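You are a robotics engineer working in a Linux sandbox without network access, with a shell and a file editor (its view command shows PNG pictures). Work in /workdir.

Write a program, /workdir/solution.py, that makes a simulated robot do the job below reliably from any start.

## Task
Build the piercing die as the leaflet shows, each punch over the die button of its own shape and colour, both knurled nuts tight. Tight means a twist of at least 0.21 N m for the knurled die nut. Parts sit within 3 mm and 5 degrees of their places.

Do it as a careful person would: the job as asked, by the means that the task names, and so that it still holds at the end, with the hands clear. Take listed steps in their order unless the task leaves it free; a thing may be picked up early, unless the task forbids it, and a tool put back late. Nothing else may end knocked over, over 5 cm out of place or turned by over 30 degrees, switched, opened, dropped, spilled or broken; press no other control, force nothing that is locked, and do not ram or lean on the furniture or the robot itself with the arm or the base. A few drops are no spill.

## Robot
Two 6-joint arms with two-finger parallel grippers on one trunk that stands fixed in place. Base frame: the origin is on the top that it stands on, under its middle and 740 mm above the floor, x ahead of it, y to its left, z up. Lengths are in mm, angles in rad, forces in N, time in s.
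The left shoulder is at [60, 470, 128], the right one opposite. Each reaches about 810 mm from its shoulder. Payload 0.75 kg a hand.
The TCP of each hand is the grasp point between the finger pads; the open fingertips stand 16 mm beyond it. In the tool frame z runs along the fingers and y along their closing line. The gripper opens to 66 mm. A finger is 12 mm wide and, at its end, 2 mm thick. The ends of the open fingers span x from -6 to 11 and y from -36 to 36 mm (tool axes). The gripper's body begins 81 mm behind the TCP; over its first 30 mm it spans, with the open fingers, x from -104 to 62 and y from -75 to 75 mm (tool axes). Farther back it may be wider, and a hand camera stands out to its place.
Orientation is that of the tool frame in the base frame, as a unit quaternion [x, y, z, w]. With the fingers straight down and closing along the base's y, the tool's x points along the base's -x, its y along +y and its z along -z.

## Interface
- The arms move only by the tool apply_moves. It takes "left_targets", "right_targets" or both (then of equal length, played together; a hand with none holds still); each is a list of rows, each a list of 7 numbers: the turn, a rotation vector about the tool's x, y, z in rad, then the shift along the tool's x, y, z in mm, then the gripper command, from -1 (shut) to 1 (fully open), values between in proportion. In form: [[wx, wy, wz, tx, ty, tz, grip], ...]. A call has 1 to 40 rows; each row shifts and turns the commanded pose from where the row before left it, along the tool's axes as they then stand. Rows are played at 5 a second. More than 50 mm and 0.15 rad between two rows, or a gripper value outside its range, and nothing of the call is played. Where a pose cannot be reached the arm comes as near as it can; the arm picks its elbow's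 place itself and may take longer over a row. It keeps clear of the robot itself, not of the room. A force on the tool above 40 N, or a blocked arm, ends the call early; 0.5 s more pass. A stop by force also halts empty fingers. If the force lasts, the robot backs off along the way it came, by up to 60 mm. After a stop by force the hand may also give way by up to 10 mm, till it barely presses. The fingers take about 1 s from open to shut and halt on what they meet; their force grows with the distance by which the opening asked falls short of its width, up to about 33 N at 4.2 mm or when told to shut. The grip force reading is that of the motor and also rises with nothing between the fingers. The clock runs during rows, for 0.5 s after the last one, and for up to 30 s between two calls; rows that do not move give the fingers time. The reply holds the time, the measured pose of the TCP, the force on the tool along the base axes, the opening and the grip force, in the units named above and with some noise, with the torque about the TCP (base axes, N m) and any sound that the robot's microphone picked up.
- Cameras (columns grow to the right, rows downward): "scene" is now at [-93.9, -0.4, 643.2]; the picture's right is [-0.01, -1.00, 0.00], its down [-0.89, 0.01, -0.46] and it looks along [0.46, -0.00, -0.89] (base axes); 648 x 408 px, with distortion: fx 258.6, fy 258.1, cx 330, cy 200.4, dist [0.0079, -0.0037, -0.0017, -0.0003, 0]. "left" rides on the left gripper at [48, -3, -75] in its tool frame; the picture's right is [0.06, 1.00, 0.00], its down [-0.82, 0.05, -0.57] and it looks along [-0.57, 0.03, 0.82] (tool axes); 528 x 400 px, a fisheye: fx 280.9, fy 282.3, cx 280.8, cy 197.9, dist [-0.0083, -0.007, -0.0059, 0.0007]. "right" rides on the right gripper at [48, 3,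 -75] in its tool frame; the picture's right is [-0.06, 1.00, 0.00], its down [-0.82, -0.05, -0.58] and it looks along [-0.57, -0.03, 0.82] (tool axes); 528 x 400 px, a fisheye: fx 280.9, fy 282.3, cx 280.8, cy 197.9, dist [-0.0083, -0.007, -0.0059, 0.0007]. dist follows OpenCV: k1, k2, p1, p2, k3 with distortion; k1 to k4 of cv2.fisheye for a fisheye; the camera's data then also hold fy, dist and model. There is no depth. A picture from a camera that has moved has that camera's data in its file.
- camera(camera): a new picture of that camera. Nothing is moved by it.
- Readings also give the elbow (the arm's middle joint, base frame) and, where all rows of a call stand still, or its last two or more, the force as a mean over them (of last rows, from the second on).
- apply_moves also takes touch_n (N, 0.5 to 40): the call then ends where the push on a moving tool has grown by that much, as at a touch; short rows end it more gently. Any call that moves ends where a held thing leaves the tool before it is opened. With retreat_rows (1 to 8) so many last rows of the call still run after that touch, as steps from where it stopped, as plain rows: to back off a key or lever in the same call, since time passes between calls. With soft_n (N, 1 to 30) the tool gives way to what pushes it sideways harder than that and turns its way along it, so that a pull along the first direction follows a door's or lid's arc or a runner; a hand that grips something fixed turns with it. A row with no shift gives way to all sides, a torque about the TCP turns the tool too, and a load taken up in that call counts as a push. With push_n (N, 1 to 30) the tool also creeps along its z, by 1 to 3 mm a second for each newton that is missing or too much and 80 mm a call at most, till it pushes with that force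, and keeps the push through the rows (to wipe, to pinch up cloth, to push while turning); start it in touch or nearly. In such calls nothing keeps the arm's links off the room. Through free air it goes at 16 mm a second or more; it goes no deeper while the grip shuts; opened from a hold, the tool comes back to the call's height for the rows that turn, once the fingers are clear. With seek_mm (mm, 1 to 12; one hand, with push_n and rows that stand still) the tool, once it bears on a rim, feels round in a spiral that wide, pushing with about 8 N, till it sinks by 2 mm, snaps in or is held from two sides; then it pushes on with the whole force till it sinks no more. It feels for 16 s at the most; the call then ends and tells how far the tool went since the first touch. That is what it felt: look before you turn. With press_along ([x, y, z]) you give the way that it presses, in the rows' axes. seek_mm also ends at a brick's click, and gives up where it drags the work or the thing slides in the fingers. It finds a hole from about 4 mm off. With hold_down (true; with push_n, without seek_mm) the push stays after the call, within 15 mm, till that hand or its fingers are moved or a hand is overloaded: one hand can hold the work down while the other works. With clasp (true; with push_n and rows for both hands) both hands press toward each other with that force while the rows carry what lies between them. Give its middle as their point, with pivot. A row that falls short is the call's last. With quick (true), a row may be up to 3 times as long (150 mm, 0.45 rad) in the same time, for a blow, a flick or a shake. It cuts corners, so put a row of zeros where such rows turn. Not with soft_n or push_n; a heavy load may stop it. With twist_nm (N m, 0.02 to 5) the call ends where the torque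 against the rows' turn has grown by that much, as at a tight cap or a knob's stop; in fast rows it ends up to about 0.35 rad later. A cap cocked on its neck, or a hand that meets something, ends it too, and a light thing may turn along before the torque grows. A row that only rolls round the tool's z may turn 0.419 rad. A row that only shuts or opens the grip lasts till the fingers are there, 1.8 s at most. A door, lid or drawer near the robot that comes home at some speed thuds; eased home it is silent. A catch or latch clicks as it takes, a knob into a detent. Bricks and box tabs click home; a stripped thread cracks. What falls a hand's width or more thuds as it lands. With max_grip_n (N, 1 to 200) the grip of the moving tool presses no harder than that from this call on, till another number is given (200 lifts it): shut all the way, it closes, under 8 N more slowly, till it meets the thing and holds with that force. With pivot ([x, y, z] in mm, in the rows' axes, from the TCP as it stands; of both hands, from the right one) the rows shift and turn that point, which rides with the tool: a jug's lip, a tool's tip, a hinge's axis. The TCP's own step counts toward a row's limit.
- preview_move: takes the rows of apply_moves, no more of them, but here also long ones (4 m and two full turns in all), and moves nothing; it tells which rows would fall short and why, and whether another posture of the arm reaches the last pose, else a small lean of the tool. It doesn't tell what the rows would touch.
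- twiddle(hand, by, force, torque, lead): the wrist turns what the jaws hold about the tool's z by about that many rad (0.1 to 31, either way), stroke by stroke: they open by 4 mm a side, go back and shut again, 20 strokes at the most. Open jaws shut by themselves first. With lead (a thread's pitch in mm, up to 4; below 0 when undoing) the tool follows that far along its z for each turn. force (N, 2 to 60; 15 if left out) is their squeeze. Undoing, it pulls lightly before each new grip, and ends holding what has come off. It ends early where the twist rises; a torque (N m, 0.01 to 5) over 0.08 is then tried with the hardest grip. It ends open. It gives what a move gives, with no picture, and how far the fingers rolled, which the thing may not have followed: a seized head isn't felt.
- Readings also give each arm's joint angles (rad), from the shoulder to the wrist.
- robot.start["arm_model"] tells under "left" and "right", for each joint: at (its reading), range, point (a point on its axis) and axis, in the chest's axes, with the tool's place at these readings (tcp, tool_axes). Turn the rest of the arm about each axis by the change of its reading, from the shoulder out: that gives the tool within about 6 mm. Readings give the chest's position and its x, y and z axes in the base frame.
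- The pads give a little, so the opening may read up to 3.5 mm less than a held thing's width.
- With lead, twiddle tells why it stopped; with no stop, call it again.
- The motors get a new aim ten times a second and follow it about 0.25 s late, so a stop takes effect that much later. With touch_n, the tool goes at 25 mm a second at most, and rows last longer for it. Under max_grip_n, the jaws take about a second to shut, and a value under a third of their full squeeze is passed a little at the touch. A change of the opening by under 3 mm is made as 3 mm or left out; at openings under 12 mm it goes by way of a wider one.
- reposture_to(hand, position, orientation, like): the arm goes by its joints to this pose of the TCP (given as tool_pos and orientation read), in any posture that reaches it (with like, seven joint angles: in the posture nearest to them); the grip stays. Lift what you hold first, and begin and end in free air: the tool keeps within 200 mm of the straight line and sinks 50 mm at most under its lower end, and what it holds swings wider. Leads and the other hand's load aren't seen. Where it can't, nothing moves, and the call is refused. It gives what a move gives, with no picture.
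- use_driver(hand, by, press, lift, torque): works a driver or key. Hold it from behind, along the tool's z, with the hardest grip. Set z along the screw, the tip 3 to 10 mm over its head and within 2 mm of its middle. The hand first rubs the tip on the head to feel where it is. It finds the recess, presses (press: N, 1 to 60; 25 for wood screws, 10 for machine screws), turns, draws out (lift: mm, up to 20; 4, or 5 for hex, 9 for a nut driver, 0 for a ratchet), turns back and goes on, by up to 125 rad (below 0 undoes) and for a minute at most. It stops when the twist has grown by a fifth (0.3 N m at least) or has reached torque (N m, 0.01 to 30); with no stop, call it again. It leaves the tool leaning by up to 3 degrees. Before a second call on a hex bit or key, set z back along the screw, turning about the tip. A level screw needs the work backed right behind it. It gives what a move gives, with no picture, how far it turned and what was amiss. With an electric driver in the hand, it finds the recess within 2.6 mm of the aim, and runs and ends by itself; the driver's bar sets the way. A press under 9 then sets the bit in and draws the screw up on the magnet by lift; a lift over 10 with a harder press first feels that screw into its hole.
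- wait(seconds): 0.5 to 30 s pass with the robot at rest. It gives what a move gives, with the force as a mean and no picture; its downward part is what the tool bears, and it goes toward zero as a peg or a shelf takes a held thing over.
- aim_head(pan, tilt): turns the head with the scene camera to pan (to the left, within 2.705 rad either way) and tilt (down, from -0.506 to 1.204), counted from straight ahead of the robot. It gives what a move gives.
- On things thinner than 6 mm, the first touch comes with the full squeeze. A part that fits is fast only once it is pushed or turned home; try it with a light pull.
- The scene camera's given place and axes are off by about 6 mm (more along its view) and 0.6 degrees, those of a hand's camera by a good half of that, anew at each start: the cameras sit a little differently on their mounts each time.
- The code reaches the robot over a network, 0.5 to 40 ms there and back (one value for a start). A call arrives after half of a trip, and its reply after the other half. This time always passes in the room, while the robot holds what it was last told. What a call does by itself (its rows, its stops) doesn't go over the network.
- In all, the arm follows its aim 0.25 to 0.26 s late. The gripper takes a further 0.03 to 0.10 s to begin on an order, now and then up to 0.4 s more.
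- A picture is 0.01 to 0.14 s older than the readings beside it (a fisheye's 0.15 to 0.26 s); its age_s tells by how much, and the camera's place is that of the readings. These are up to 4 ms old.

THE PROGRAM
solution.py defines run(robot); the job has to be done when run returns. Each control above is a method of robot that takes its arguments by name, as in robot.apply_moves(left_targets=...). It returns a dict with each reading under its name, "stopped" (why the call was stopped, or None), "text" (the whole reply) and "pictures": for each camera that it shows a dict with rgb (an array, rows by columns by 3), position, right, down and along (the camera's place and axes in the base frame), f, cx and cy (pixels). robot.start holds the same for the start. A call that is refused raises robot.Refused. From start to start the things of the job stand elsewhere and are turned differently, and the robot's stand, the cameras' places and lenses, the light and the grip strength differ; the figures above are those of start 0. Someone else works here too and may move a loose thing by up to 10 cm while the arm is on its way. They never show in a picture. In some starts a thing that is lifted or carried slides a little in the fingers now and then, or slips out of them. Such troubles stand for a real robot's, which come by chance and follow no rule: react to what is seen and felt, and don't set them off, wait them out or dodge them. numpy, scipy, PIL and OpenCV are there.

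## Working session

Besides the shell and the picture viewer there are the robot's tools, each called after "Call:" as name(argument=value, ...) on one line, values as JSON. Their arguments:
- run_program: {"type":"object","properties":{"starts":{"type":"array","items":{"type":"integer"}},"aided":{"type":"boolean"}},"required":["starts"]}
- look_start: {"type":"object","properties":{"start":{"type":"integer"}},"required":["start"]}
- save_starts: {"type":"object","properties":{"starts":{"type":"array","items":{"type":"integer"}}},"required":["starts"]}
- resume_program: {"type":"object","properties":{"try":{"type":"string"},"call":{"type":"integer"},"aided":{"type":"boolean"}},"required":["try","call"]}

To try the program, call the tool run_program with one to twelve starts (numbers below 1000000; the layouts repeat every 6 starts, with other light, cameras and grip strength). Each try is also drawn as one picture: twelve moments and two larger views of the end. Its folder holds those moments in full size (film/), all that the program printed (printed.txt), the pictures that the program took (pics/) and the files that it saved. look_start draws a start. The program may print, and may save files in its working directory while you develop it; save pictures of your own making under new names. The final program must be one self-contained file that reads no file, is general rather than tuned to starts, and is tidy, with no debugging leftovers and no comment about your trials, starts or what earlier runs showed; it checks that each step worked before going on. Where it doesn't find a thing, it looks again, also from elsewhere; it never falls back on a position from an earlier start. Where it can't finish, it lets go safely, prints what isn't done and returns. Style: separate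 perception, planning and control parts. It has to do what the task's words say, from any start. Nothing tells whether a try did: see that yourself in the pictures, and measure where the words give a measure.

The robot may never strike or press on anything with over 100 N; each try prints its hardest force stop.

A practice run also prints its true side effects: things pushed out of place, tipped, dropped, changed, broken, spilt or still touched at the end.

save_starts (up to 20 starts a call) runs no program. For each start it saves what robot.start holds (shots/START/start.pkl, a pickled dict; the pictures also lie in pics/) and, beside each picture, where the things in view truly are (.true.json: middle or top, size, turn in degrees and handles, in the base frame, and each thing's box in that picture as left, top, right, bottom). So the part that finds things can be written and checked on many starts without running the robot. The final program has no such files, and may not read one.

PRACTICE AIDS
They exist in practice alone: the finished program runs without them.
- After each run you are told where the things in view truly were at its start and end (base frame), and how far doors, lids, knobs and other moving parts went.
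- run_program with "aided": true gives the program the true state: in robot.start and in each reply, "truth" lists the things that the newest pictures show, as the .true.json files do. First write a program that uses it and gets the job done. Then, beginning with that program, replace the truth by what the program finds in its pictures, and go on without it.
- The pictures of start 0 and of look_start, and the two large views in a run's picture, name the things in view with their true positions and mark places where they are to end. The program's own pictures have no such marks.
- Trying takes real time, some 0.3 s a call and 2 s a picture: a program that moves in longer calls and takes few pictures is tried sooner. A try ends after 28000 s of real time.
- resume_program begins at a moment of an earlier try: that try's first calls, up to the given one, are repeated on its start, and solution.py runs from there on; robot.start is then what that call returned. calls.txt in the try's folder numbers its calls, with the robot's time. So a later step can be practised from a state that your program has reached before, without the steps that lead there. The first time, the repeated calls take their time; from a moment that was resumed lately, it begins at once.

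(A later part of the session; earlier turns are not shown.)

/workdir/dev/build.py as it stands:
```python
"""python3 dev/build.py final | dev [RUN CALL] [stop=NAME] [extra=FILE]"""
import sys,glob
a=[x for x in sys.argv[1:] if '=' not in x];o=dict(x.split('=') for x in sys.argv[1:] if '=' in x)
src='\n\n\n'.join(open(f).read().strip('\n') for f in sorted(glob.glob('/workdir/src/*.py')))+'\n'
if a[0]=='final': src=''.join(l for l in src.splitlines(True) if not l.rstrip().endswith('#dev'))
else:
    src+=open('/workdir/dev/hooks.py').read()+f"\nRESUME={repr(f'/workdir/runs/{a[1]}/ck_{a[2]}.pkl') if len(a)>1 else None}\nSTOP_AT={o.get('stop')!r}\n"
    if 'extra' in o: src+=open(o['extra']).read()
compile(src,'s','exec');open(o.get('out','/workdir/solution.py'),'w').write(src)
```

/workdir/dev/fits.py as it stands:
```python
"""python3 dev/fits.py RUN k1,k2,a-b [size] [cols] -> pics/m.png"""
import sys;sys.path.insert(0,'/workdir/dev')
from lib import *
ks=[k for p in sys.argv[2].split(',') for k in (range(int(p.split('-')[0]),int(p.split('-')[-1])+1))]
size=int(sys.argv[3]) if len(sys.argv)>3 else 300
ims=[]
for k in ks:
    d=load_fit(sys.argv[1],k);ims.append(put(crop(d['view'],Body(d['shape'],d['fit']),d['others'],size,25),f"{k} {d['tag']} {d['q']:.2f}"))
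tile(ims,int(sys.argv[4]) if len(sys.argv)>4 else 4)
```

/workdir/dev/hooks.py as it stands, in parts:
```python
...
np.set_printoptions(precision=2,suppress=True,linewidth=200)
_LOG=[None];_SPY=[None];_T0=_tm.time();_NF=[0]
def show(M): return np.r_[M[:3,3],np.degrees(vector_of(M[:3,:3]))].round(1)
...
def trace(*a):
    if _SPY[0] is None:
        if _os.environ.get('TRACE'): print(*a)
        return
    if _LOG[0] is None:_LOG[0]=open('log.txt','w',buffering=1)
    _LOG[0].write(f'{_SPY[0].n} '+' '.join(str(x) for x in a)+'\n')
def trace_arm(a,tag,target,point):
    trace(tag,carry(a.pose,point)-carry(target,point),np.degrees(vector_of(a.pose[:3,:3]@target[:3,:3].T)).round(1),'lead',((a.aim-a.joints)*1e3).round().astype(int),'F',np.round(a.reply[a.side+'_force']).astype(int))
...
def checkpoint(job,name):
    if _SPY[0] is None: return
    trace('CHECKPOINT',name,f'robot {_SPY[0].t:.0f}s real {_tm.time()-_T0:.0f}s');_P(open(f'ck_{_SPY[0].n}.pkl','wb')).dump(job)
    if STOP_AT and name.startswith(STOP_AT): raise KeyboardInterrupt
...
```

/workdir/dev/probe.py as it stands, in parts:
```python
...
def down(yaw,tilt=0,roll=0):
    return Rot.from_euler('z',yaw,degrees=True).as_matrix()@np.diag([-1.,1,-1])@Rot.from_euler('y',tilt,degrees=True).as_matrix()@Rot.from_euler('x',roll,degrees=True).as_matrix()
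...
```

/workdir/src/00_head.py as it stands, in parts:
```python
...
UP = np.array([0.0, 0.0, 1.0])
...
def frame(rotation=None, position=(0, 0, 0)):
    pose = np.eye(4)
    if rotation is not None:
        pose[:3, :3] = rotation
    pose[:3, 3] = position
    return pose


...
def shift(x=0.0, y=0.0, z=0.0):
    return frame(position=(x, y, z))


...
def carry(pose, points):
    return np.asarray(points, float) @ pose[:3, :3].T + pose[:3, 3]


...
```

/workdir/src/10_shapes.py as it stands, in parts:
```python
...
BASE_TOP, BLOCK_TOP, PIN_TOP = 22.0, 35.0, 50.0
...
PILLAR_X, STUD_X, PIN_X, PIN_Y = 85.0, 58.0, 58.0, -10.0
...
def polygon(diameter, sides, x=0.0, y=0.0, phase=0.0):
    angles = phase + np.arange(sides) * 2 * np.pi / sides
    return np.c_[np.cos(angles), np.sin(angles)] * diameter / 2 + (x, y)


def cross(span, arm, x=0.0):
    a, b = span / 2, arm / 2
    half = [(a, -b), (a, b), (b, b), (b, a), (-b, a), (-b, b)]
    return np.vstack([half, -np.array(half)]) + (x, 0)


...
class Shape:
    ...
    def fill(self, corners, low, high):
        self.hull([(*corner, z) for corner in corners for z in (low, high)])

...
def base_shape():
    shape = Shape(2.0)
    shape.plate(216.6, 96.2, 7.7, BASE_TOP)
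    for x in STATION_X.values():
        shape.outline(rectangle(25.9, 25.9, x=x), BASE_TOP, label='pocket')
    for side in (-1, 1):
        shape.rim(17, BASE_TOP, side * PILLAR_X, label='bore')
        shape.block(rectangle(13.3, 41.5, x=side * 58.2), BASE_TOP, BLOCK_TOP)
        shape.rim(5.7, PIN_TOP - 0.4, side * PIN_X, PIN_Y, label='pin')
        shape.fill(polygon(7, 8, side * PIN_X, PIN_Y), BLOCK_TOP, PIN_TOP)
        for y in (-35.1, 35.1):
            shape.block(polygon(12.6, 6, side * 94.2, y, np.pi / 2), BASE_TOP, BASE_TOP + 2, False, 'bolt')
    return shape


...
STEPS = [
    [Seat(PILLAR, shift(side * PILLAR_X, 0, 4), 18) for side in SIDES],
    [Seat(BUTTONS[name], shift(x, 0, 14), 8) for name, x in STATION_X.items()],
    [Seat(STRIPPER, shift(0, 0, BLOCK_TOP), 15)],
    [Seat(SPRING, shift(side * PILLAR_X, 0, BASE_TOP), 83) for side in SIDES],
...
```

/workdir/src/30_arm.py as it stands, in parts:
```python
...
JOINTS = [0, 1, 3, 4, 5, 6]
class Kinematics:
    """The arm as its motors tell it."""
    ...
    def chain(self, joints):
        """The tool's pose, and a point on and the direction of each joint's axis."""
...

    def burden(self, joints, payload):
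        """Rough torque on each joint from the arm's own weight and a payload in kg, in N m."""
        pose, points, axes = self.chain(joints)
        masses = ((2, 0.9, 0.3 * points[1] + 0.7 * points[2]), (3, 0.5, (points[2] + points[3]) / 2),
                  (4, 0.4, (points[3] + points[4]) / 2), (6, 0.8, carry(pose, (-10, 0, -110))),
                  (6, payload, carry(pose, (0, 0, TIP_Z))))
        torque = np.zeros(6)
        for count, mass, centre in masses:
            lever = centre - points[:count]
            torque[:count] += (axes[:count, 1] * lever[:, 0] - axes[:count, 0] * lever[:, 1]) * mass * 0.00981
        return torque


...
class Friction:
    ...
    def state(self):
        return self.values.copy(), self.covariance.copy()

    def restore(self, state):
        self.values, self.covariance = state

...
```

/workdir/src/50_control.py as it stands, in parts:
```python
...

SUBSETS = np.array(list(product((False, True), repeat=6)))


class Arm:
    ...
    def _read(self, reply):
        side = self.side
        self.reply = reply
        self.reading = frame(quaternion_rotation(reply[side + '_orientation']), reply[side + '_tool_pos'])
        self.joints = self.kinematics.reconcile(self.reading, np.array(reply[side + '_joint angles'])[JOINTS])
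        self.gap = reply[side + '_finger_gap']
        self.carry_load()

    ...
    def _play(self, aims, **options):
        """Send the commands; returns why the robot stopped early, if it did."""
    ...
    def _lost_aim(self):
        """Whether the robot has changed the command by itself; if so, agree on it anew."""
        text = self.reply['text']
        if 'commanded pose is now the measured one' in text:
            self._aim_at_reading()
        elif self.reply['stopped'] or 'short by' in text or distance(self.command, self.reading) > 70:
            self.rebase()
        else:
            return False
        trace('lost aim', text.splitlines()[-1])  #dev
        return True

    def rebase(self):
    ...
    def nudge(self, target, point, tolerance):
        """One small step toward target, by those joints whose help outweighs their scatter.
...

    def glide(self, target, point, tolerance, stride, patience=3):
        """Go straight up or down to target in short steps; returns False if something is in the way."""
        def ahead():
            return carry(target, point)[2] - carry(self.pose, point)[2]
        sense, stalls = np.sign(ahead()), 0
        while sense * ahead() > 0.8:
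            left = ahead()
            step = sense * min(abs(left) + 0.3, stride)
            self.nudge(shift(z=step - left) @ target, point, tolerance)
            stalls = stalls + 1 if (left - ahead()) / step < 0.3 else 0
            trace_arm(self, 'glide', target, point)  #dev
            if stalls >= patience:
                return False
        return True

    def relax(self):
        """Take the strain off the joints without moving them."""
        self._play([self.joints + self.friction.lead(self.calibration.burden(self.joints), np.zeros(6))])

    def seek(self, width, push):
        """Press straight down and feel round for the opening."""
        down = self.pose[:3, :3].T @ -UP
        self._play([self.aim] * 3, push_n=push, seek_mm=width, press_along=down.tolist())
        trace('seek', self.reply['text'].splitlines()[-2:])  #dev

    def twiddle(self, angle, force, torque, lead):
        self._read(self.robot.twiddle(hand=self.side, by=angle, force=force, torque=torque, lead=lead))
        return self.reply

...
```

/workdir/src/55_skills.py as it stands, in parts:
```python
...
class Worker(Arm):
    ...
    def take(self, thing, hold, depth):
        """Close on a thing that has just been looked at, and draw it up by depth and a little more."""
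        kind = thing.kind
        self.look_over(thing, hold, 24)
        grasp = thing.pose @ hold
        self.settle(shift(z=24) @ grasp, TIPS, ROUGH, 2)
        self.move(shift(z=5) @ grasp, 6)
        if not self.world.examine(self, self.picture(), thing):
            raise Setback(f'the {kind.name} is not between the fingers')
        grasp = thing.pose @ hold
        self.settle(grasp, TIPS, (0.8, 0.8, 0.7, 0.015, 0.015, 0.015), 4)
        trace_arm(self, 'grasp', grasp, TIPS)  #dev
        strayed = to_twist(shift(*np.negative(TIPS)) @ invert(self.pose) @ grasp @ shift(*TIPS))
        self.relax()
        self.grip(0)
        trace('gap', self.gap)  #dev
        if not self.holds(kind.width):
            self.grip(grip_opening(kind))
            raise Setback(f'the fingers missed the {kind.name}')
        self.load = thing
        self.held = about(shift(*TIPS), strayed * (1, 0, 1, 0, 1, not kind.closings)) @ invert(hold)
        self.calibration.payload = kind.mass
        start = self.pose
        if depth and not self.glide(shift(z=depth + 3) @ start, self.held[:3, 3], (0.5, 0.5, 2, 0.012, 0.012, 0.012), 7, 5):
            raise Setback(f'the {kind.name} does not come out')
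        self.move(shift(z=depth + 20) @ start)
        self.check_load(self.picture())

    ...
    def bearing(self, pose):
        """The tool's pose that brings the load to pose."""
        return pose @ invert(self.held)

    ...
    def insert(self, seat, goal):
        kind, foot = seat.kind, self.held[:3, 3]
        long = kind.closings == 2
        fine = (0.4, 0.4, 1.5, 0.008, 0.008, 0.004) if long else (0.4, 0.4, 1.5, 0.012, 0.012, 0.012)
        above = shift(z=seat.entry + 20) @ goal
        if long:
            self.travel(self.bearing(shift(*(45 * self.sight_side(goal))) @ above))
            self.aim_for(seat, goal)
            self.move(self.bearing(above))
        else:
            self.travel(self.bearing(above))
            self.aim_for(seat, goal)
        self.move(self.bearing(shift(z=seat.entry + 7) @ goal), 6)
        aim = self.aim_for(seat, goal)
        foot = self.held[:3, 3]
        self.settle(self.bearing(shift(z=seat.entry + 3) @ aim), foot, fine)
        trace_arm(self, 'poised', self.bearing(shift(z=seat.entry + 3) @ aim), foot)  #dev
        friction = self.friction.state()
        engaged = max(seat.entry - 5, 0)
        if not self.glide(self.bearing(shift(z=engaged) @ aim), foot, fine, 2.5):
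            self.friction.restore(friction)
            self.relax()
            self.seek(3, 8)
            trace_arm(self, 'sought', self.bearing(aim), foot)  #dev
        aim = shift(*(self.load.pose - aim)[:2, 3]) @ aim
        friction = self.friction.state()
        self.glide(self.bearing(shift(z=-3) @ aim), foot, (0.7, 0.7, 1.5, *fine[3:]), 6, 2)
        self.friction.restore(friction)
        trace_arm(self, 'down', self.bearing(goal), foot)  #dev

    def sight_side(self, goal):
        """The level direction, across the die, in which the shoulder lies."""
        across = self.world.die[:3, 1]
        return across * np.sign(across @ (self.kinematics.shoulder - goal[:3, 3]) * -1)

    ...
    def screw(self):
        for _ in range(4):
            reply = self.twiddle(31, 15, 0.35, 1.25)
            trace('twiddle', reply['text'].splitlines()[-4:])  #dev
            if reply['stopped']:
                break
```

```bash
cd /workdir && cut -c1-170 runs/011_start3/log.txt | head -220
```

```text
14 fit#1 die 0.89 566 [ -2.7 -10.9  -3.1  -0.1  -0.1  -3. ]
17 fit#2 die 0.85 597 [ 1.1  0.  -0.1  0.1  0.4  0.7]
20 fit#3 die 0.88 576 [ 0.3 -0.8  0.2  0.  -0.  -0.5]
23 fit#4 die 0.85 600 [-0.2  0.3 -0.3 -0.  -0.   0. ]
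26 fit#5 die 0.89 522 [ 0.8 -0.2  0.4  0.   0.2 -0.1]
29 fit#6 die 0.92 543 [-0.1 -0.5  1.   0.  -0.   0.1]
32 fit#7 die 0.91 424 [ 0.8  0.1  0.4  0.  -0.  -0.3]
32 pins [0. 0.]
43 fit#8 die 0.89 581 [-3.  -5.6 -2.6  1.1  0.1 -2.3]
46 fit#9 die 0.84 599 [ 0.6 -0.2  0.4 -0.   0.5 -0.4]
49 fit#10 die 0.82 598 [ 0.7  0.8  0.5 -0.   0.3  0.4]
52 fit#11 die 0.78 617 [ 0.8 -0.2 -0.2  0.   0.2 -0.2]
55 fit#12 die 0.85 547 [-0.1 -0.   0.2 -0.2 -0.  -0. ]
58 fit#13 die 0.87 556 [ 0.3 -0.3  0.1 -0.  -0.1 -0.3]
61 fit#14 die 0.86 437 [0.4 0.3 0.1 0.1 0.  0.5]
61 pins [0. 0.]
61 CHECKPOINT pillar robot 72s real 70s
61 costs [[0.0, 0.0], [2.2, 2.1]]
61 leg pillar left final 0.0 [233.7 322.9 104.    0.   -0.  -60.6]
67 examine pillar [(0.84, 0.0)]
67 fit#15 pillar 0.84 122 [-1.5 -2.5 -0.6 -0.1  0.   0. ]
69 examine pillar [(0.93, 0.0)]
69 fit#16 pillar 0.93 122 [0.6 0.6 0.4 0.  0.1 0. ]
73 examine pillar [(0.89, 0.0)]
73 fit#17 pillar 0.89 124 [ 0.3  0.   0.8  0.   0.1 -0. ]
77 grasp [0.11 0.21 0.43] [0.1 0.4 0.1] lead [ -1 -17   5   7  -4  -8] F [ 9 -7 -2]
79 gap 15.1
80 glide [ -0.51   0.57 -25.62] [-0.5 -0.6 -0.1] lead [  0 -19   1   4   0  -4] F [ 7 -6 -5]
81 glide [ -0.32   0.3  -19.33] [-0.  -0.  -0.1] lead [  0  10 -12   4   4  -4] F [-7  6 -6]
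82 glide [ -0.05  -0.07 -12.01] [ 0.1 -0.  -0.1] lead [ -2 -20  -9   6   0  -7] F [  1   0 -12]
83 glide [ 0.03 -0.02 -4.34] [ 0.1 -0.1 -0.1] lead [ -2 -20  -8   6  -2  -7] F [  1  -2 -11]
84 glide [ 0.94 -1.2   0.09] [-0.6 -0.8 -0.2] lead [ -3 -17  -7   6   3  -7] F [ 2 -4 -8]
86 fit#18 held pillar 0.84 156 [ 0.4  0.   0.2  0.1 -0.4  0. ]
89 fit#19 held pillar 0.76 156 [-0.1 -0.1  0.1 -0.2  0.   0. ]
89 fit#20 die 0.91 298 [-0.6 -0.3 -0.7  0.1  0.  -0. ]
91 fit#21 held pillar 0.76 157 [-0.   0.1 -0.   0.1  0.1 -0. ]
91 fit#22 die 0.91 299 [-0.1 -0.1 -0.2 -0.  -0.   0. ]
97 poised [0.35 0.22 0.71] [0.2 0.1 0.2] lead [ 0  1  0 10 -3  0] F [-2  3  2]
98 glide [ 0.23 -0.18  6.75] [0.3 0.2 0.2] lead [-1  2  0 10 -3  0] F [-1  2  4]
99 glide [0.31 0.54 3.75] [0.7 0.3 0.4] lead [ 0 -2  0 10 -2 -4] F [-2  4  1]
100 glide [ 0.71 -0.16  3.12] [0.6 0.2 0.4] lead [  0   4   0  10  -4 -10] F [-1  0  6]
101 glide [ 0.36 -0.13  0.9 ] [ 0.8  0.4 -0. ] lead [ 2  0  0  9 -2 -6] F [-1  2  2]
102 glide [ 0.42 -0.09  0.12] [0.9 0.4 0.1] lead [ 2 -2  0  9 -2  1] F [-3  8 -2]
103 glide [-0.02 -0.36 11.18] [-0.   0.1 -0. ] lead [  1 -39   7  11  -7  -9] F [  5 -16  -2]
104 glide [-0.21  0.81  4.33] [ 0.6  0.3 -0.2] lead [ 1  0  4 10 -4 -5] F [1 1 2]
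105 glide [ 0.83 -2.23  3.43] [-0.1  0.1  0. ] lead [  2   2  17  11 -13   1] F [  3 -10  16]
106 glide [ 1.   -2.93  3.36] [-0.5 -0.   0. ] lead [ 2  6 18 11 -9  0] F [  2 -11  18]
106 down [ 1.42 -3.03  0.36] [-0.5 -0.   0. ] lead [ 2  6 18 11 -9  0] F [  2 -11  18]
111 fit#23 die 0.88 447 [-0.2  0.   0.5 -0.  -0.  -0. ]
111 fit#24 seated pillar 0.85 138 [ 0.4 -0.4  0.8 -0.6 -0.2 -0. ]
111 CHECKPOINT pillar robot 124s real 123s
111 leg pillar left final 2.1 [230.6 365.6 105.6  -5.3 -19.5 -30.3]
114 examine pillar [(0.81, 0.0)]
114 fit#25 pillar 0.81 124 [ 0.5 -1.8  0.4 -0.1  0.  -0. ]
116 examine pillar [(0.87, 0.0)]
116 fit#26 pillar 0.87 124 [ 0.3 -0.6 -0.2 -0.1  0.   0. ]
120 examine pillar [(0.9, 0.0)]
120 fit#27 pillar 0.9 124 [ 0.6 -0.2  0.5 -0.   0.   0. ]
122 grasp [-0.    0.24 -0.1 ] [0.1 0.2 0. ] lead [ 4 13  6  0 -6  1] F [-3 -1  7]
124 gap 15.1
125 glide [ -0.55  -0.11 -24.04] [ 0.1 -0.  -0.2] lead [  4 -11 -14   6  -1  -1] F [  2  -2 -12]
126 glide [ -0.37  -0.68 -16.74] [-0.2 -0.1 -0.3] lead [  5  -8 -15  -1  -1   8] F [  1  -3 -12]
127 glide [ 0.95 -0.45 -9.5 ] [-0.2 -0.1  0.2] lead [  4 -10 -15   1   2   3] F [  3  -1 -12]
128 glide [ 0.81 -0.3  -2.44] [-0.1 -0.1 -0.1] lead [  7 -11 -15   1   4   3] F [  2  -2 -11]
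129 glide [ 0.47 -0.63  0.11] [-0.4 -0.2 -0.2] lead [ 12 -12 -12  -6   2  17] F [  3  -4 -12]
131 fit#28 held pillar 0.87 157 [ 0.1  0.3  0.4  0.6  0.3 -0. ]
134 fit#29 held pillar 0.8 157 [-0.1  0.2  0.2 -0.  -0.  -0. ]
134 fit#30 die 0.94 141 [-0.9  0.7 -0.4  0.1  0.1 -0. ]
136 fit#31 held pillar 0.79 157 [-0. -0.  0. -0. -0. -0.]
136 fit#32 die 0.91 159 [ 0.   0.8 -0.8  0.1  0.1  0. ]
139 poised [-0.15  0.3   1.02] [ 0.1 -0.3 -0. ] lead [  1  -2  -5  11  -1 -10] F [ 0 -2  4]
140 glide [0.18 0.37 7.15] [ 0.3 -0.3  0. ] lead [  1  -1  -5  11  -6 -10] F [-1  4  2]
141 glide [-0.17  0.2   4.95] [ 0.3 -0.2  0.4] lead [ 1 -1 -5 11 -6 -3] F [-1  5  3]
142 glide [ 0.4  -0.5   3.56] [ 0.3 -0.3  0.2] lead [  1   0  -5  13  -5 -10] F [0 0 3]
143 glide [ 0.25  0.27 -0.44] [ 0.7 -0.1  0.6] lead [ 1 -3 -7 13 -3 -5] F [-1 10 -1]
144 glide [-0.   -0.01 10.44] [ 0.5 -0.2  0.1] lead [  2  -3   3  11 -10  -6] F [ 1 -4  5]
145 glide [-0.32  0.15  5.57] [ 0.4 -0.1  0.1] lead [  2  -4   9   9 -17  -6] F [ 1 -4  6]
146 glide [ 1.42 -3.35  4.41] [-0.6 -0.6 -0.2] lead [  2  -2  13  14 -11  -9] F [  2 -15  13]
147 glide [ 1.   -1.75  4.04] [-0.5 -0.5 -0.1] lead [ 2  9  7 12  8  0] F [ 2 -2 10]
147 down [ 1.25 -1.48  1.04] [-0.5 -0.5 -0.1] lead [ 2  9  7 12  8  0] F [ 2 -2 10]
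152 fit#33 die 0.92 129 [-0.   0.   0.3 -0.   0.  -0. ]
152 fit#34 seated pillar 0.87 138 [ 0.  -0.2  1.3 -0.2 -0.1 -0. ]
152 CHECKPOINT round button robot 166s real 168s
152 leg round button left final 0.5 [ 61.1 168.5  29.   -0.   -0.   -2. ]
156 examine round button [(0.82, 0.91), (0.81, 0.9), (0.81, 0.92)]
156 fit#35 round button 0.82 160 [ 0.   0.8 -0.6 -0.  -0.1 -0.2]
158 examine round button [(0.68, 0.54)]
158 fit#36 round button 0.68 159 [ 0.3  0.1 -0.1 -0.  -0.   0.1]
162 examine round button [(0.64, 0.61)]
162 fit#37 round button 0.64 158 [ 0.3 -0.6 -0.3  0.  -0.  -0.7]
166 grasp [ 0.   -0.48 -0.11] [-0.1  0.1  0.2] lead [  0   8   0  15  -2 -18] F [ 0 -2  6]
168 gap 23.0
170 fit#38 held round button 0.67 144 [ 0.4 -0.3  0.4 -0.  -0.9  0. ]
173 fit#39 held round button 0.72 158 [ 0.2  0.2  0.6 -0.3 -0.   0. ]
173 fit#40 die 0.85 354 [ 0.5 -0.3 -0.2  0.1  0.   0. ]
175 fit#41 held round button 0.73 144 [-0.3 -0.2 -0.4  0.   0.  -0. ]
175 fit#42 die 0.76 376 [ 0.1  0.4  0.3 -0.1  0.   0. ]
181 poised [ 0.24 -0.03  0.5 ] [ 0.2 -0.4 -0. ] lead [ 1  2  0 13 -8  0] F [0 1 5]
182 glide [-0.14  0.48  4.75] [ 0.6 -0.3  0.3] lead [ 1 -1 -1 12 -9 -3] F [-1  5  4]
183 glide [ 0.08 -1.21  4.81] [ 0.2 -0.2 -0.2] lead [ 1  6  0 10 -7 -8] F [ 1 -1  8]
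184 glide [ 0.08 -1.13  4.8 ] [ 0.2 -0.2 -0.2] lead [ 1  9 -1 10  1 -8] F [1 0 6]
185 glide [-0.13  0.11  2.41] [ 0.7 -0.2  0.3] lead [ 2  8  0 10 -3 -7] F [ 0 10  4]
186 glide [-0.22  0.16  1.62] [ 0.8 -0.1  0.2] lead [  1  10   0  10 -10 -15] F [0 5 9]
187 glide [-0.18 -0.13  1.51] [ 0.7 -0.1 -0.1] lead [  1  12   0  10 -11 -13] F [-1  1 12]
188 glide [-0.18 -0.13  1.51] [ 0.7 -0.1 -0.1] lead [  1  13   0  10 -11 -13] F [-1  2 11]
189 glide [-0.18 -0.19  1.44] [ 0.7 -0.1 -0.1] lead [  1  14   0  10 -11 -13] F [-3  9 10]
191 lost aim stopped in row 3 (left hand): it sank and bears again, or is held from two sides; the commanded pose is now the measured one
191 seek ['head pan, tilt: [0.012, 1.115]', 'stopped in row 3 (left hand): it sank and bears again, or is held from two sides; the commanded pose is now the measured one'
191 sought [ 0.09 -1.68  0.6 ] [-0.3 -0.4  0. ] lead [0 0 0 0 0 0] F [-1  1 -2]
192 glide [0.  0.  3.6] [-0.3 -0.4  0. ] lead [  0  10   0   0 -12   0] F [1 0 8]
193 glide [0.1  0.02 3.6 ] [-0.3 -0.4 -0. ] lead [  0  15   0   1 -15   0] F [ 1 -2 13]
193 down [ 0.19 -1.66  0.6 ] [-0.3 -0.4 -0. ] lead [  0  15   0   1 -15   0] F [ 1 -2 13]
198 fit#43 die 0.85 426 [-0.2 -0.1  1.1  0.  -0.   0. ]
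198 fit#44 seated round button 0.67 134 [ 0.6 -1.2  1.5  0.5 -0.2  0.6]
198 CHECKPOINT diamond button robot 222s real 227s
198 leg diamond button left final 0.0 [173.6 216.6  29.    0.    0.  -22.7]
201 examine diamond button [(0.87, 0.0), (0.32, 0.0), (0.86, 0.0)]
201 fit#45 diamond button 0.87 155 [-0.6 -0.6  1.   0.1  0.   2.5]
203 examine diamond button [(0.86, 0.0)]
203 fit#46 diamond button 0.86 154 [ 0.   0.2  0.4 -0.  -0.1  0.3]
207 examine diamond button [(0.77, 0.0)]
207 fit#47 diamond button 0.77 153 [ 0.2  0.2  0.1 -0.  -0.1 -0.4]
211 grasp [ 0.15 -1.   -0.08] [0.2 0.  0.1] lead [  4 -13   4  -7   2   3] F [  5 -10  -4]
213 gap 23.3
215 fit#48 held diamond button 0.7 153 [ 0.4 -0.2 -0.  -0.5 -1.3  0. ]
218 fit#49 held diamond button 0.66 153 [ 0.  -0.2 -1.   0.3 -0.  -0.1]
218 fit#50 die 0.85 257 [ 0.2  0.4 -0.2 -0.1  0.1 -0. ]
220 fit#51 held diamond button 0.6 153 [ 0.   0.1  0.2 -0.1  0.   0. ]
220 fit#52 die 0.81 264 [ 0.4  0.   0.4 -0.   0.   0. ]
226 poised [-0.18 -1.07  1.59] [-0.4 -0.  -0.2] lead [ -3 -27   2   2   1   6] F [  4 -20  -2]
227 glide [ 1.56 -0.52  9.39] [-0.3 -0.4  0.3] lead [-2 14  2 -2  9  0] F [-1 -2  3]
228 glide [0.23 0.73 6.64] [ 0.2  0.1 -0.1] lead [-1 13  2  4  5 -3] F [0 0 4]
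229 glide [0.   1.13 4.72] [ 0.4  0.2 -0.1] lead [-1 14  2  4 -9  8] F [-2 11  5]
230 glide [ 0.16 -0.16  4.14] [0.1 0.1 0.1] lead [-1 17  2  3 -8  7] F [-2  7  6]
231 glide [ 0.16 -0.16  4.14] [0.1 0.1 0.1] lead [-1 18  2  3 -8  7] F [-1  4  8]
232 glide [0.06 0.13 2.79] [0.2 0.2 0.3] lead [-1 18  1  3 -8  3] F [-2 10  6]
233 glide [0.06 0.14 2.71] [0.2 0.2 0.3] lead [ -1  22   1   3 -11  -7] F [-3 11  7]
234 glide [0.07 0.15 2.62] [0.3 0.2 0.1] lead [ -1  25   1   3 -13  -6] F [-2 10 11]
235 glide [0.06 0.08 2.63] [0.2 0.2 0.1] lead [ -1  27   1   3 -14  -6] F [-2  6 13]
237 lost aim stopped in row 3 (left hand): it sank and bears again, or is held from two sides; the commanded pose is now the measured one
237 seek ['head pan, tilt: [0.012, 1.115]', 'stopped in row 3 (left hand): it sank and bears again, or is held from two sides; the commanded pose is now the measured one'
237 sought [ 0.25 -3.04 -0.77] [-1.   0.  -0.1] lead [0 0 0 0 0 0] F [  2 -10   4]
238 glide [0.03 0.21 2.2 ] [-0.2  0.2 -0.1] lead [ 0 14 -9  0  5  0] F [-4 20  0]
239 glide [0.02 0.28 2.16] [-0.1  0.2 -0.1] lead [  0  16  -7   0 -11   0] F [-2  6  7]
239 down [ 0.27 -2.76 -0.84] [-0.1  0.2 -0.1] lead [  0  16  -7   0 -11   0] F [-2  6  7]
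244 fit#53 die 0.84 335 [-0.2  0.2  0.7 -0.   0.  -0. ]
244 fit#54 seated diamond button 0.64 130 [-0.  -0.1  3.5  0.3 -0.3 -0.1]
244 CHECKPOINT cross button robot 282s real 297s
244 leg cross button left final 0.7 [ 181.4  277.7   29.     0.     0.  -175.7]
247 examine cross button [(0.82, 0.77), (0.81, 0.76), (0.8, 0.75)]
247 fit#55 cross button 0.82 148 [ 0.4 -0.8  0.3  0.   0.   0.2]
249 examine cross button [(0.81, 0.58)]
249 fit#56 cross button 0.81 146 [ 0.   0.3  0.5 -0.   0.1  0.4]
253 examine cross button [(0.77, 0.48)]
253 fit#57 cross button 0.77 145 [-0.2  0.1 -0.4  0.   0.  -0.1]
257 grasp [1.01 0.15 0.24] [-0.2 -0.1  0.1] lead [  1  -6  -1 -12   9   5] F [  5 -11  -2]
259 gap 23.0
261 fit#58 held cross button 0.73 131 [ 0.3  0.1 -0.  -0.1  1.  -0. ]
264 fit#59 held cross button 0.65 145 [ 0.1  0.1 -0.  -0.1  0.1  0.2]
264 fit#60 die 0.91 151 [ 0.2  0.4 -0.2 -0.  -0.  -0. ]
266 fit#61 held cross button 0.64 145 [ 0.1  0.1 -0.1  0.5  0.   0.2]
266 fit#62 die 0.9 143 [-0.1  0.  -0.2  0.  -0.  -0. ]
272 poised [ 0.05 -0.67  1.83] [0.4 0.1 0.3] lead [  0 -30   0  -2  -1  -3] F [  2 -17  -4]
273 glide [ 0.23 -0.23  7.79] [ 0.6  0.1 -0.1] lead [ 0 11  1 -2 -1  0] F [-2 12 -1]
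274 glide [0.21 0.58 5.76] [ 0.9  0.2 -0. ] lead [ 0 10  0 -2 -2  9] F [-3 16  0]
275 glide [0.19 0.85 4.58] [ 1.1  0.2 -0. ] lead [ 0 12  0 -2 -5 11] F [-2  9  3]
276 glide [ 0.33 -0.06  3.56] [-0.1 -0.1  0.4] lead [  0 -29   0   0  -4   4] F [  4 -23  -1]
277 glide [ 0.46 -0.19  3.51] [-0.2 -0.1  0.3] lead [ 0 15 -1  0 -2 -4] F [0 0 5]
278 glide [ 0.55 -0.19  3.51] [-0.2 -0.1  0.3] lead [ 0 18  0  2 -2 -9] F [-5 19  3]
279 glide [ 0.55 -0.19  3.51] [-0.2 -0.1  0.3] lead [  0  20   0   4  -2 -12] F [-3 17  5]
281 lost aim stopped in row 3 (left hand): it sank and bears again, or is held from two sides; the commanded pose is now the measured one
281 seek ['head pan, tilt: [0.012, 1.115]', 'stopped in row 3 (left hand): it sank and bears again, or is held from two sides; the commanded pose is now the measured one'
281 sought [ 0.51 -1.65  2.22] [-1.  -0.8  0.2] lead [0 0 0 0 0 0] F [ 0 -5  2]
282 glide [ 0.06 -0.06  5.04] [-0.2 -0.7  0. ] lead [  0  21 -17   0   5  -2] F [-4 26  2]
283 glide [-0.07 -0.35  5.1 ] [-0.1 -0.7 -0. ] lead [  0  23 -12   0 -10  -2] F [-6 29  4]
283 down [ 0.44 -2.01  2.1 ] [-0.1 -0.7 -0. ] lead [  0  23 -12   0 -10  -2] F [-6 29  4]
288 fit#63 die 0.82 260 [-0.2  0.1  1.1 -0.  -0.  -0. ]
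288 fit#64 seated cross button 0.63 126 [-0.1  0.5  5.5  0.2 -0.1  0.2]
288 CHECKPOINT stripper robot 332s real 348s
288 leg stripper left final 0.0 [-20.7 266.5  19.    0.    0.  -89.5]
292 examine stripper [(0.87, 0.84), (0.71, 0.25)]
292 fit#65 stripper 0.87 276 [ 0.9  1.  -1.6 -0.1 -0.1  0.2]
294 examine stripper [(0.81, 0.63)]
294 fit#66 stripper 0.81 272 [ 0.6  0.1 -0.6 -0.1  0.  -0.1]
298 examine stripper [(0.78, 0.58)]
298 fit#67 stripper 0.78 270 [-0.2  0.   0.7 -0.   0.  -0. ]
302 grasp [-0.53 -0.09  0.21] [ 0.3 -0.   0.1] lead [ -5 -11   0  22  13 -22] F [ -6 -12  -3]
304 gap 41.7
306 fit#68 held stripper 0.75 270 [-0.1  0.6  0.4 -0.1 -0.  -0.1]
309 fit#69 held stripper 0.75 270 [0.2 0.  0.  0.2 0.  0.4]
309 fit#70 die 0.84 104 [-0.  -0.6 -0.3  0.  -0.  -0. ]
312 fit#71 held stripper 0.69 270 [ 0.2  0.2  0.8  0.5 -0.1 -0.2]
312 fit#72 die 0.93 128 [ 0.1 -0.3  0.4 -0.1 -0.   0. ]
318 poised [-1.38 -0.01 -0.98] [-0.2 -0.1 -0. ] lead [  2 -31 -10   3  15  -4] F [  5 -21  -7]
319 glide [ 0.9  -1.12  6.85] [-0.5 -0.8  0. ] lead [  2  14 -10  -1   7   2] F [0 2 1]
320 glide [-0.35  1.35  3.49] [ 0.4 -0.5  0. ] lead [  1  11 -10   8  11  -8] F [-2 16 -4]
321 glide [0.27 0.78 2.95] [ 0.3 -0.5 -0. ] lead [  2  16 -10   8   0  -5] F [-2 12  1]
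322 glide [0.26 0.72 2.87] [ 0.3 -0.5 -0. ] lead [  2  19 -10   9  -3  -5] F [0 5 5]
323 glide [0.38 0.75 2.66] [ 0.3 -0.5 -0.1] lead [  2  21 -10  11  -6  -4] F [-1 13  5]
325 seek ['chest axes: [[1.0, 0.0, 0.0], [0.0, 1.0, 0.0], [0.0, 0.0, 1.0]]', 'head pan, tilt: [0.012, 1.115]']
325 sought [ 0.5  -1.29  0.16] [-1.9 -1.4  0.2] lead [ -4  -4 -68   8 100 -13] F [ 5  2 10]
326 glide [ -0.05  -4.92 -10.13] [-2.5 -0.9  0.4] lead [ -9  13 -61  13  99 -21] F [ 5  5 21]
326 down [  0.44  -6.21 -13.13] [-2.5 -0.9  0.4] lead [ -9  13 -61  13  99 -21] F [ 5  5 21]
331 fit#73 die 0.89 161 [ 0.   0.3  0.2  0.1 -0.  -0. ]
331 fit#74 seated stripper 0.76 250 [-0.1  1.3  1.2 -0.6  0.7  0.3]
331 CHECKPOINT spring robot 394s real 433s
331 END robot 394s real 433s
```

```bash
cd /workdir && python3 dev/fits.py 011_start3 44,54,64,74,41,51,61,71 340 4; sed -n '325,327p' runs/011_start3/calls.txt | cut -c1-300
```

```text
325 388.2 s apply_moves
326 389.1 s apply_moves
327 389.9 s apply_moves
```

View /workdir/pics/m.png

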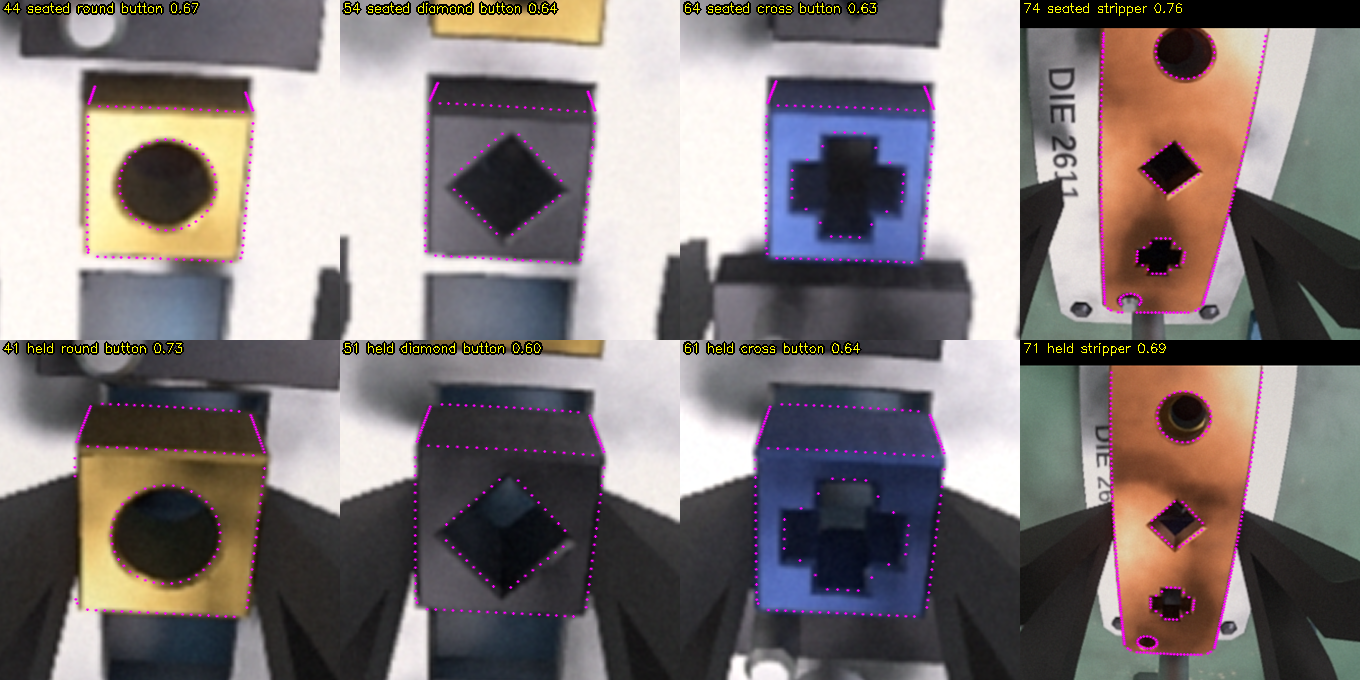

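```bash
cd /workdir/dev && cat > stiff2.py <<'E'
from lib import *
st=pickle.load(open('/workdir/shots/3/start.pkl','rb'))
L=[l for l in pickle.load(open('/workdir/runs/010_start3/calls.pkl','rb')) if l[0]=='apply_moves']
D=pickle.load(open('/workdir/runs/010_start3/D.pkl','rb'))
for h in('left','right'):
    K=Kinematics(st,h);R=[l[2] for l in L if h+'_targets' in l[1]];X=[];Y=[]
    Q=np.array([np.array(r[h+'_joint angles'])[JOINTS] for r in R]);i=0
    for d in [d for d in D if d[0]==h]:
        while np.abs(Q[i]-d[6]).max()>.0012:i+=1
        r=R[i];i+=1;T,P,A=K.chain(d[6]);J=np.vstack([np.cross(A,T[:3,3]-P).T/1000,A.T])
        X.append(d[5]-d[6]);Y.append(J.T@np.r_[r[h+'_force'],r[h+'_wrist_torque']])
    X=np.array(X);Y=np.array(Y)
    for k in range(6):
        c=np.polyfit(X[:,k],Y[:,k],1);print(h,k,c.round(2),np.std(Y[:,k]-np.polyval(c,X[:,k])).round(2),np.std(Y[:,k]).round(2),'lead range',np.percentile(X[:,k],[5,95])*1e3)
E
python3 stiff2.py
```

```text
Traceback (most recent call last):
  File "/workdir/dev/stiff2.py", line 9, in <module>
    while np.abs(Q[i]-d[6]).max()>.0012:i+=1
                 ~^^^
IndexError: index 155 is out of bounds for axis 0 with size 155
```

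```bash
cd /workdir/dev && sed -i 's/    Q=np.array(\[np.array(r\[h+._joint angles.\])\[JOINTS\] for r in R\]);i=0/    i=3/; s/        while np.abs(Q\[i\]-d\[6\]).max()>.0012:i+=1/        assert np.abs(np.array(R[i][h+"_joint angles"])[JOINTS]-d[6]).max()<.005,(i,np.array(R[i][h+"_joint angles"])[JOINTS]-d[6])/' stiff2.py && python3 stiff2.py
```

```text
left 0 [-75.33  -0.06] 0.24 0.33 lead range [-5.44  3.77]
left 1 [-56.46  -0.58] 1.41 1.64 lead range [-35.06   2.94]
left 2 [-443.     -0.14] 1.69 3.31 lead range [-9.05  8.6 ]
left 3 [-18.94   0.2 ] 0.17 0.18 lead range [ 6.39 15.58]
left 4 [-88.01  -0.85] 1.88 1.91 lead range [-10.3    0.08]
left 5 [-3.19 -0.02] 0.04 0.04 lead range [-9.34  1.32]
right 0 [-67.26  -0.19] 0.32 0.37 lead range [-7.37  0.68]
right 1 [-36.17  -0.34] 1.83 1.94 lead range [-48.35  -2.16]
right 2 [-346.29   -2.89] 3.04 3.56 lead range [-15.6    0.91]
right 3 [-15.93   0.28] 0.16 0.17 lead range [12.05 23.62]
right 4 [35.95 -0.75] 2.67 2.67 lead range [-3.62  8.92]
right 5 [-4.98 -0.02] 0.03 0.03 lead range [-8.46  2.43]
```

```bash
cd /workdir/dev && cat >> stiff2.py <<'E'
    FT=[];i=3;JJ=[]
    for d in [d for d in D if d[0]==h]:
        r=R[i];i+=1;FT.append(np.r_[r[h+'_force'],r[h+'_wrist_torque']]);T,P,A=K.chain(d[6]);JJ.append(np.vstack([np.cross(A,T[:3,3]-P).T/1000,A.T]))
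    FT=np.array(FT);J=np.mean(JJ,0);A=np.c_[X,np.ones(len(X))];c=np.linalg.lstsq(A,FT,rcond=None)[0]
    print('resid',(FT-A@c).std(0));print('dF/dlead (per 10 mrad)\n',c[:6].T/100);print('J^T..\n',(J.T@c[:6].T).round());print('JvT F\n',(J[:3].T@c[:6].T[:3]).round());print('J\n',J.round(2))
E
python3 stiff2.py | tail -34
```

```text
right 1 [-36.17  -0.34] 1.83 1.94 lead range [-48.35  -2.16]
right 2 [-346.29   -2.89] 3.04 3.56 lead range [-15.6    0.91]
right 3 [-15.93   0.28] 0.16 0.17 lead range [12.05 23.62]
right 4 [35.95 -0.75] 2.67 2.67 lead range [-3.62  8.92]
right 5 [-4.98 -0.02] 0.03 0.03 lead range [-8.46  2.43]
resid [1.63 7.71 2.66 0.28 0.09 0.03]
dF/dlead (per 10 mrad)
 [[ 2.32 -1.09  2.78  0.9   2.76 -0.18]
 [ 3.99 -5.48 14.06  1.22 14.63 -1.48]
 [ 1.27  0.83  4.73  0.44  3.53 -0.31]
 [-0.15 -0.01  0.03 -0.12  0.19 -0.04]
 [ 0.01  0.   -0.03 -0.12 -0.07 -0.03]
 [ 0.01 -0.   -0.    0.04 -0.01  0.06]]
J^T..
 [[ -78.    1.   -1.  -30.    5.    0.]
 [ -60.  -32. -279.  -16. -234.   22.]
 [-120.  101. -463.  -34. -456.   45.]
 [ -32.    1.   -4.  -27.   -2.   -7.]
 [ -71.  113. -287.  -18. -315.   32.]
 [  -1.    0.    0.   -3.    1.   -6.]]
JvT F
 [[ -79.    1.   -1.  -34.    5.   -6.]
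 [ -75.  -32. -276.  -26. -214.   19.]
 [-135.  100. -459.  -44. -436.   42.]
 [ -30.    0.   -2.  -13.    1.   -2.]
 [ -86.  112. -283.  -27. -295.   30.]
 [   0.   -0.    0.    0.    0.   -0.]]
J
 [[-0.51 -0.   -0.04 -0.2  -0.04  0.  ]
 [ 0.1  -0.02 -0.22  0.04 -0.2   0.  ]
 [ 0.   -0.52 -0.29 -0.    0.01 -0.  ]
 [ 0.   -0.98 -0.98  0.19 -0.98 -0.  ]
 [ 0.    0.19  0.19  0.98  0.19 -0.03]
 [ 1.    0.   -0.   -0.08 -0.   -1.  ]]
```

```bash
cd /workdir && python3 - <<'E'
p='src/10_shapes.py';s=open(p).read()
s=s.replace("shape.fill(polygon(7, 8, side * PIN_X, PIN_Y), BLOCK_TOP, PIN_TOP)","shape.fill(polygon(7, 8, side * PIN_X, PIN_Y), BLOCK_TOP, PIN_TOP - 0.4)")
s=s.replace("shift(side * PILLAR_X, 0, 4), 18)","shift(side * PILLAR_X, 0, 4.5), 17.5)").replace("shift(x, 0, 14), 8)","shift(x, 0, 15.3), 6.7)").replace("shift(0, 0, BLOCK_TOP), 15)","shift(0, 0, 35.8), 14)")
open(p,'w').write(s)
p='src/30_arm.py';s=open(p).read()
s=s.replace("""    def burden(self, joints, payload):""","""    def levers(self, joints, point):
        \"\"\"Torque on each joint, in N m, per newton that pulls a point in the tool's frame down.\"\"\"
        pose, points, axes = self.chain(joints)
        return np.cross(axes, carry(pose, point) - points) @ -UP / 1000

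    def burden(self, joints, payload):""")
open(p,'w').write(s)
p='src/50_control.py';s=open(p).read()
s=s.replace("""SUBSETS = np.array(list(product((False, True), repeat=6)))
""","""SUBSETS = np.array(list(product((False, True), repeat=6)))
STIFFNESS = np.array([80, 130, 160, 60, 60, 10])  # N m per rad
""")
old=s[s.index("    def glide("):s.index("    def relax(")]
new='''    def glide(self, target, point, tolerance, stride, push):
        """Go straight up or down to target in short steps; returns False if a push of so many newtons is not enough."""
        def ahead():
            return carry(target, point)[2] - carry(self.pose, point)[2]
        sense, force = np.sign(ahead()), 0.0
        for _ in range(int(abs(ahead())) + 12):
            left, friction = ahead(), self.friction.state()
            if sense * left < 0.8:
                return True
            step = sense * min(abs(left) + 0.3, stride)
            if force:
                self.press(point, -sense * force)
            else:
                self.nudge(shift(z=step - left) @ target, point, tolerance)
            trace_arm(self, f'glide {force}', target, point)  #dev
            if sense * (left - ahead()) > (1.0 if force else 0.3 * abs(step)):
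                force = 0.0
            elif force < push:
                self.friction.restore(friction)
                force = min(push, force + 2.5)
            else:
                break
        return False

    def press(self, point, force):
        """Bear straight down on a point in the tool's frame."""
        levers = self.kinematics.levers(self.joints, point)
        directions = np.sign(levers * force) * (np.abs(levers) > 0.1)
        lead = self.friction.lead(self.calibration.burden(self.joints), directions)
        aim = self.joints + lead + levers * force / STIFFNESS
        self._play([(self.aim + aim) / 2, aim])

'''
s=s.replace(old,new)
s=s.replace("""        self._play([self.aim] * 3, push_n=push, seek_mm=width, press_along=down.tolist())
        trace('seek', self.reply['text'].splitlines()[-2:])  #dev
""","""        if not self._play([self.aim] * 3, push_n=push, seek_mm=width, press_along=down.tolist()):
            trace('seek', tell(self.reply))  #dev
            self.rebase()
""")
s=s.replace("trace('lost aim', text.splitlines()[-1])  #dev","trace('lost aim', tell(self.reply))  #dev")
s=s.replace("""        self._read(self.robot.twiddle(hand=self.side, by=angle, force=force, torque=torque, lead=lead))
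        return self.reply""","""        self._read(self.robot.twiddle(hand=self.side, by=angle, force=force, torque=torque, lead=lead))
        return self.reply""")
open(p,'w').write(s)
p='src/55_skills.py';s=open(p).read()
s=s.replace("(0.5, 0.5, 2, 0.012, 0.012, 0.012), 7, 5)","(0.5, 0.5, 2, 0.012, 0.012, 0.012), 7, 15)")
old=s[s.index("        friction = self.friction.state()\n        engaged"):s.index("    def sight_side")]
new='''        if not self.glide(self.bearing(shift(z=max(seat.entry - 4, 2)) @ aim), foot, fine, 2.5, 7.5):
            self.relax()
            self.seek(3, 8)
            trace_arm(self, 'sought', self.bearing(aim), foot)  #dev
        aim = shift(*(self.load.pose - aim)[:2, 3]) @ aim
        self.glide(self.bearing(shift(z=-3) @ aim), foot, (0.7, 0.7, 1.5, *fine[3:]), 5, 5)
        trace_arm(self, 'down', self.bearing(goal), foot)  #dev

'''
s=s.replace(old,new)
s=s.replace("""        friction = self.friction.state()
        self.glide(self.bearing(shift(z=-3) @ goal), foot, (2, 2, 1, 0.01, 0.01, 0.03), 2.5, 2)
        self.friction.restore(friction)
""","""        self.glide(self.bearing(shift(z=-3) @ goal), foot, (2, 2, 1, 0.01, 0.01, 0.03), 2.5, 2.5)
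""")
s=s.replace("trace('twiddle', reply['text'].splitlines()[-4:])","trace('twiddle', tell(reply))")
open(p,'w').write(s)
p='dev/hooks.py';s=open(p).read()
s=s.replace("def trace_arm(","""def tell(r): return [l for l in r['text'].splitlines() if not any(l.startswith(k) for k in('time_s','left_','right_','chest','head pan','left joints','right joints','truth'))]
def trace_arm(""")
s=s.replace("""    trace('CHECKPOINT',name""","""    for t in _SPY[0].truth or ():
        if t['centre'][2]>24 and abs(t['centre'][0]-job.world.die[0,3])<25 and abs(t['centre'][1]-job.world.die[1,3])<110 and t['name'] not in _SAID: _SAID.add(t['name']);trace('TRUTH',t['name'],t['centre'],t['foot_top_z'],t['yaw'],t['tilt'])
    trace('CHECKPOINT',name""").replace("_LOG=[None];","_SAID=set();_LOG=[None];")
open(p,'w').write(s)
E
python3 dev/build.py dev 011_start3 331 stop=nut
```

```text
(no output)
```

Call:
resume_program(try="011_start3", call=331, aided=true)

```text
start 3: the program ran to its end; ended at 400 s after 3 calls; force stops 0; side effects: none; picture: runs/012_start3/film.png
truly, at the start (base frame, mm): die pillar middle [230.0, 355.0, 56.0], turned -90.0 degrees; die pillar middle [230.0, 317.0, 56.0], turned -90.0 degrees; round die button middle [58.0, 159.0, 10.0], turned -92.0 degrees; diamond die button middle [170.0, 209.0, 10.0], turned -110.0 degrees; cross die button middle [183.0, 268.0, 10.0], turned -85.0 degrees; bronze stripper middle [-21.0, 260.0, 5.0], turned -89.0 degrees; pillar spring middle [104.0, 166.0, 23.0], turned -75.0 degrees; pillar spring middle [71.0, 78.0, 23.0], turned -91.0 degrees; punch plate middle [147.0, -282.0, 23.0], turned -89.0 degrees; round piercing punch middle [230.0, 235.0, 30.0], turned -90.0 degrees; diamond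 piercing punch middle [230.0, 193.0, 30.0], turned -90.0 degrees; cross piercing punch middle [230.0, 277.0, 30.0], turned -90.0 degrees; top shoe middle [277.0, -211.0, 17.0], turned -76.0 degrees; knurled die nut middle [45.0, -101.0, 10.0], turned 76.0 degrees; knurled die nut middle [62.0, -266.0, 10.0], turned 110.0 degrees; screw carton middle [545.0, 460.0, 30.0], turned -85.0 degrees
truly, at the end (base frame, mm): die pillar middle [160.0, -85.0, 55.0], turned -134.0 degrees; die pillar middle [160.0, 85.0, 55.0], turned -106.0 degrees; round die button middle [160.0, 34.0, 25.0], turned 180.0 degrees; diamond die button middle [160.0, 0.0, 25.0], turned -180.0 degrees; cross die button middle [160.0, -34.0, 26.0], turned 0.0 degrees; bronze stripper middle [160.0, 0.0, 41.0], turned -90.0 degrees; pillar spring middle [104.0, 166.0, 23.0], turned -75.0 degrees; pillar spring middle [71.0, 78.0, 23.0], turned -91.0 degrees; punch plate middle [147.0, -282.0, 23.0], turned -89.0 degrees; round piercing punch middle [230.0, 235.0, 30.0], turned -90.0 degrees; diamond piercing punch middle [230.0, 193.0, 30.0], turned -90.0 degrees; cross piercing punch middle [230.0, 277.0, 30.0], turned -90.0 degrees; top shoe middle [277.0, -211.0, 17.0], turned -76.0 degrees; knurled die nut middle [45.0, -101.0, 10.0], turned 76.0 degrees; knurled die nut middle [62.0, -266.0, 10.0], turned 110.0 degrees; leaflet middle [474.0, 19.0, 133.0], turned -86.0 degrees
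es)]) for at in stations])
    ~~~~~~~~~~~^^^^^^^^^^^^^^^^^^^^^^^^^^^^^^^^^^^^^^^^^^^^^^^^^^^^^^^^^^^^^^^^^^^^^^^^^^^^^^^^^^^^^^^^^^^^^^^^^^^^^^^
  File "solution.py", line 1522, in _drive
    raise Setback(f'the {self.side} arm was stopped: {stop}')
<run_path>.Setback: the left arm was stopped: stopped in row 3 (left hand): the held thing left the tool; the commanded pose is now the measured one

END 334 349s
```

```bash
cd /workdir && cut -c1-250 runs/012_start3/log.txt | head -30; tail -8 runs/012_start3/calls.txt
```

```text
331 CHECKPOINT spring robot 0s real 341s
331 costs [[0.5, 0.4], [2.7, 2.7]]
331 leg spring left final 0.4 [104.9 171.6  46.    0.    0.  -75. ]
334 lost aim ['stopped in row 3 (left hand): the held thing left the tool; the commanded pose is now the measured one']
334 Traceback (most recent call last):
  File "solution.py", line 1944, in run
    _SPY[0]=Spy(robot,int(RESUME.split('_')[-1][:-4]));job=_U(open(RESUME,'rb')).load();RESUMED(job)
                                                                                        ~~~~~~~^^^^^
  File "solution.py", line 1950, in RESUMED
    def RESUMED(job): job.build()
                      ~~~~~~~~~^^
  File "solution.py", line 1881, in build
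    self.fit(*self.next_pair(left))
    ~~~~~~~~^^^^^^^^^^^^^^^^^^^^^^^
  File "solution.py", line 1857, in fit
    leg = self.fetch(thing, world.die @ seat.place)
  File "solution.py", line 1847, in fetch
    arm.look_over(thing, leg.hold, 70)
    ~~~~~~~~~~~~~^^^^^^^^^^^^^^^^^^^^^
  File "solution.py", line 1691, in look_over
    self.travel(target)
    ~~~~~~~~~~~^^^^^^^^
  File "solution.py", line 1649, in travel
    self.follow(route)
    ~~~~~~~~~~~^^^^^^^
  File "solution.py", line 1532, in follow
    self._drive([np.array([np.interp(at, range(count + 1), column) for column in zip(*postures)]) for at in stations])
    ~~~~~~~~~~~^^^^^^^^^^^^^^^^^^^^^^^^^^^^^^^^^^^^^^^^^^^^^^^^^^^^^^^^^^^^^^^^^^^^^^^^^^^^^^^^^^^^^^^^^^^^^^^^^^^^^^^
  File "solution.py", line 1522, in _drive
    raise Setback(f'the {self.side} arm was stopped: {stop}')
327 389.9 s apply_moves
328 391.2 s apply_moves
329 392.7 s apply_moves
330 394.5 s apply_moves
331 394.5 s camera
332 398.4 s apply_moves
333 398.4 s preview_move
334 400.3 s apply_moves
```

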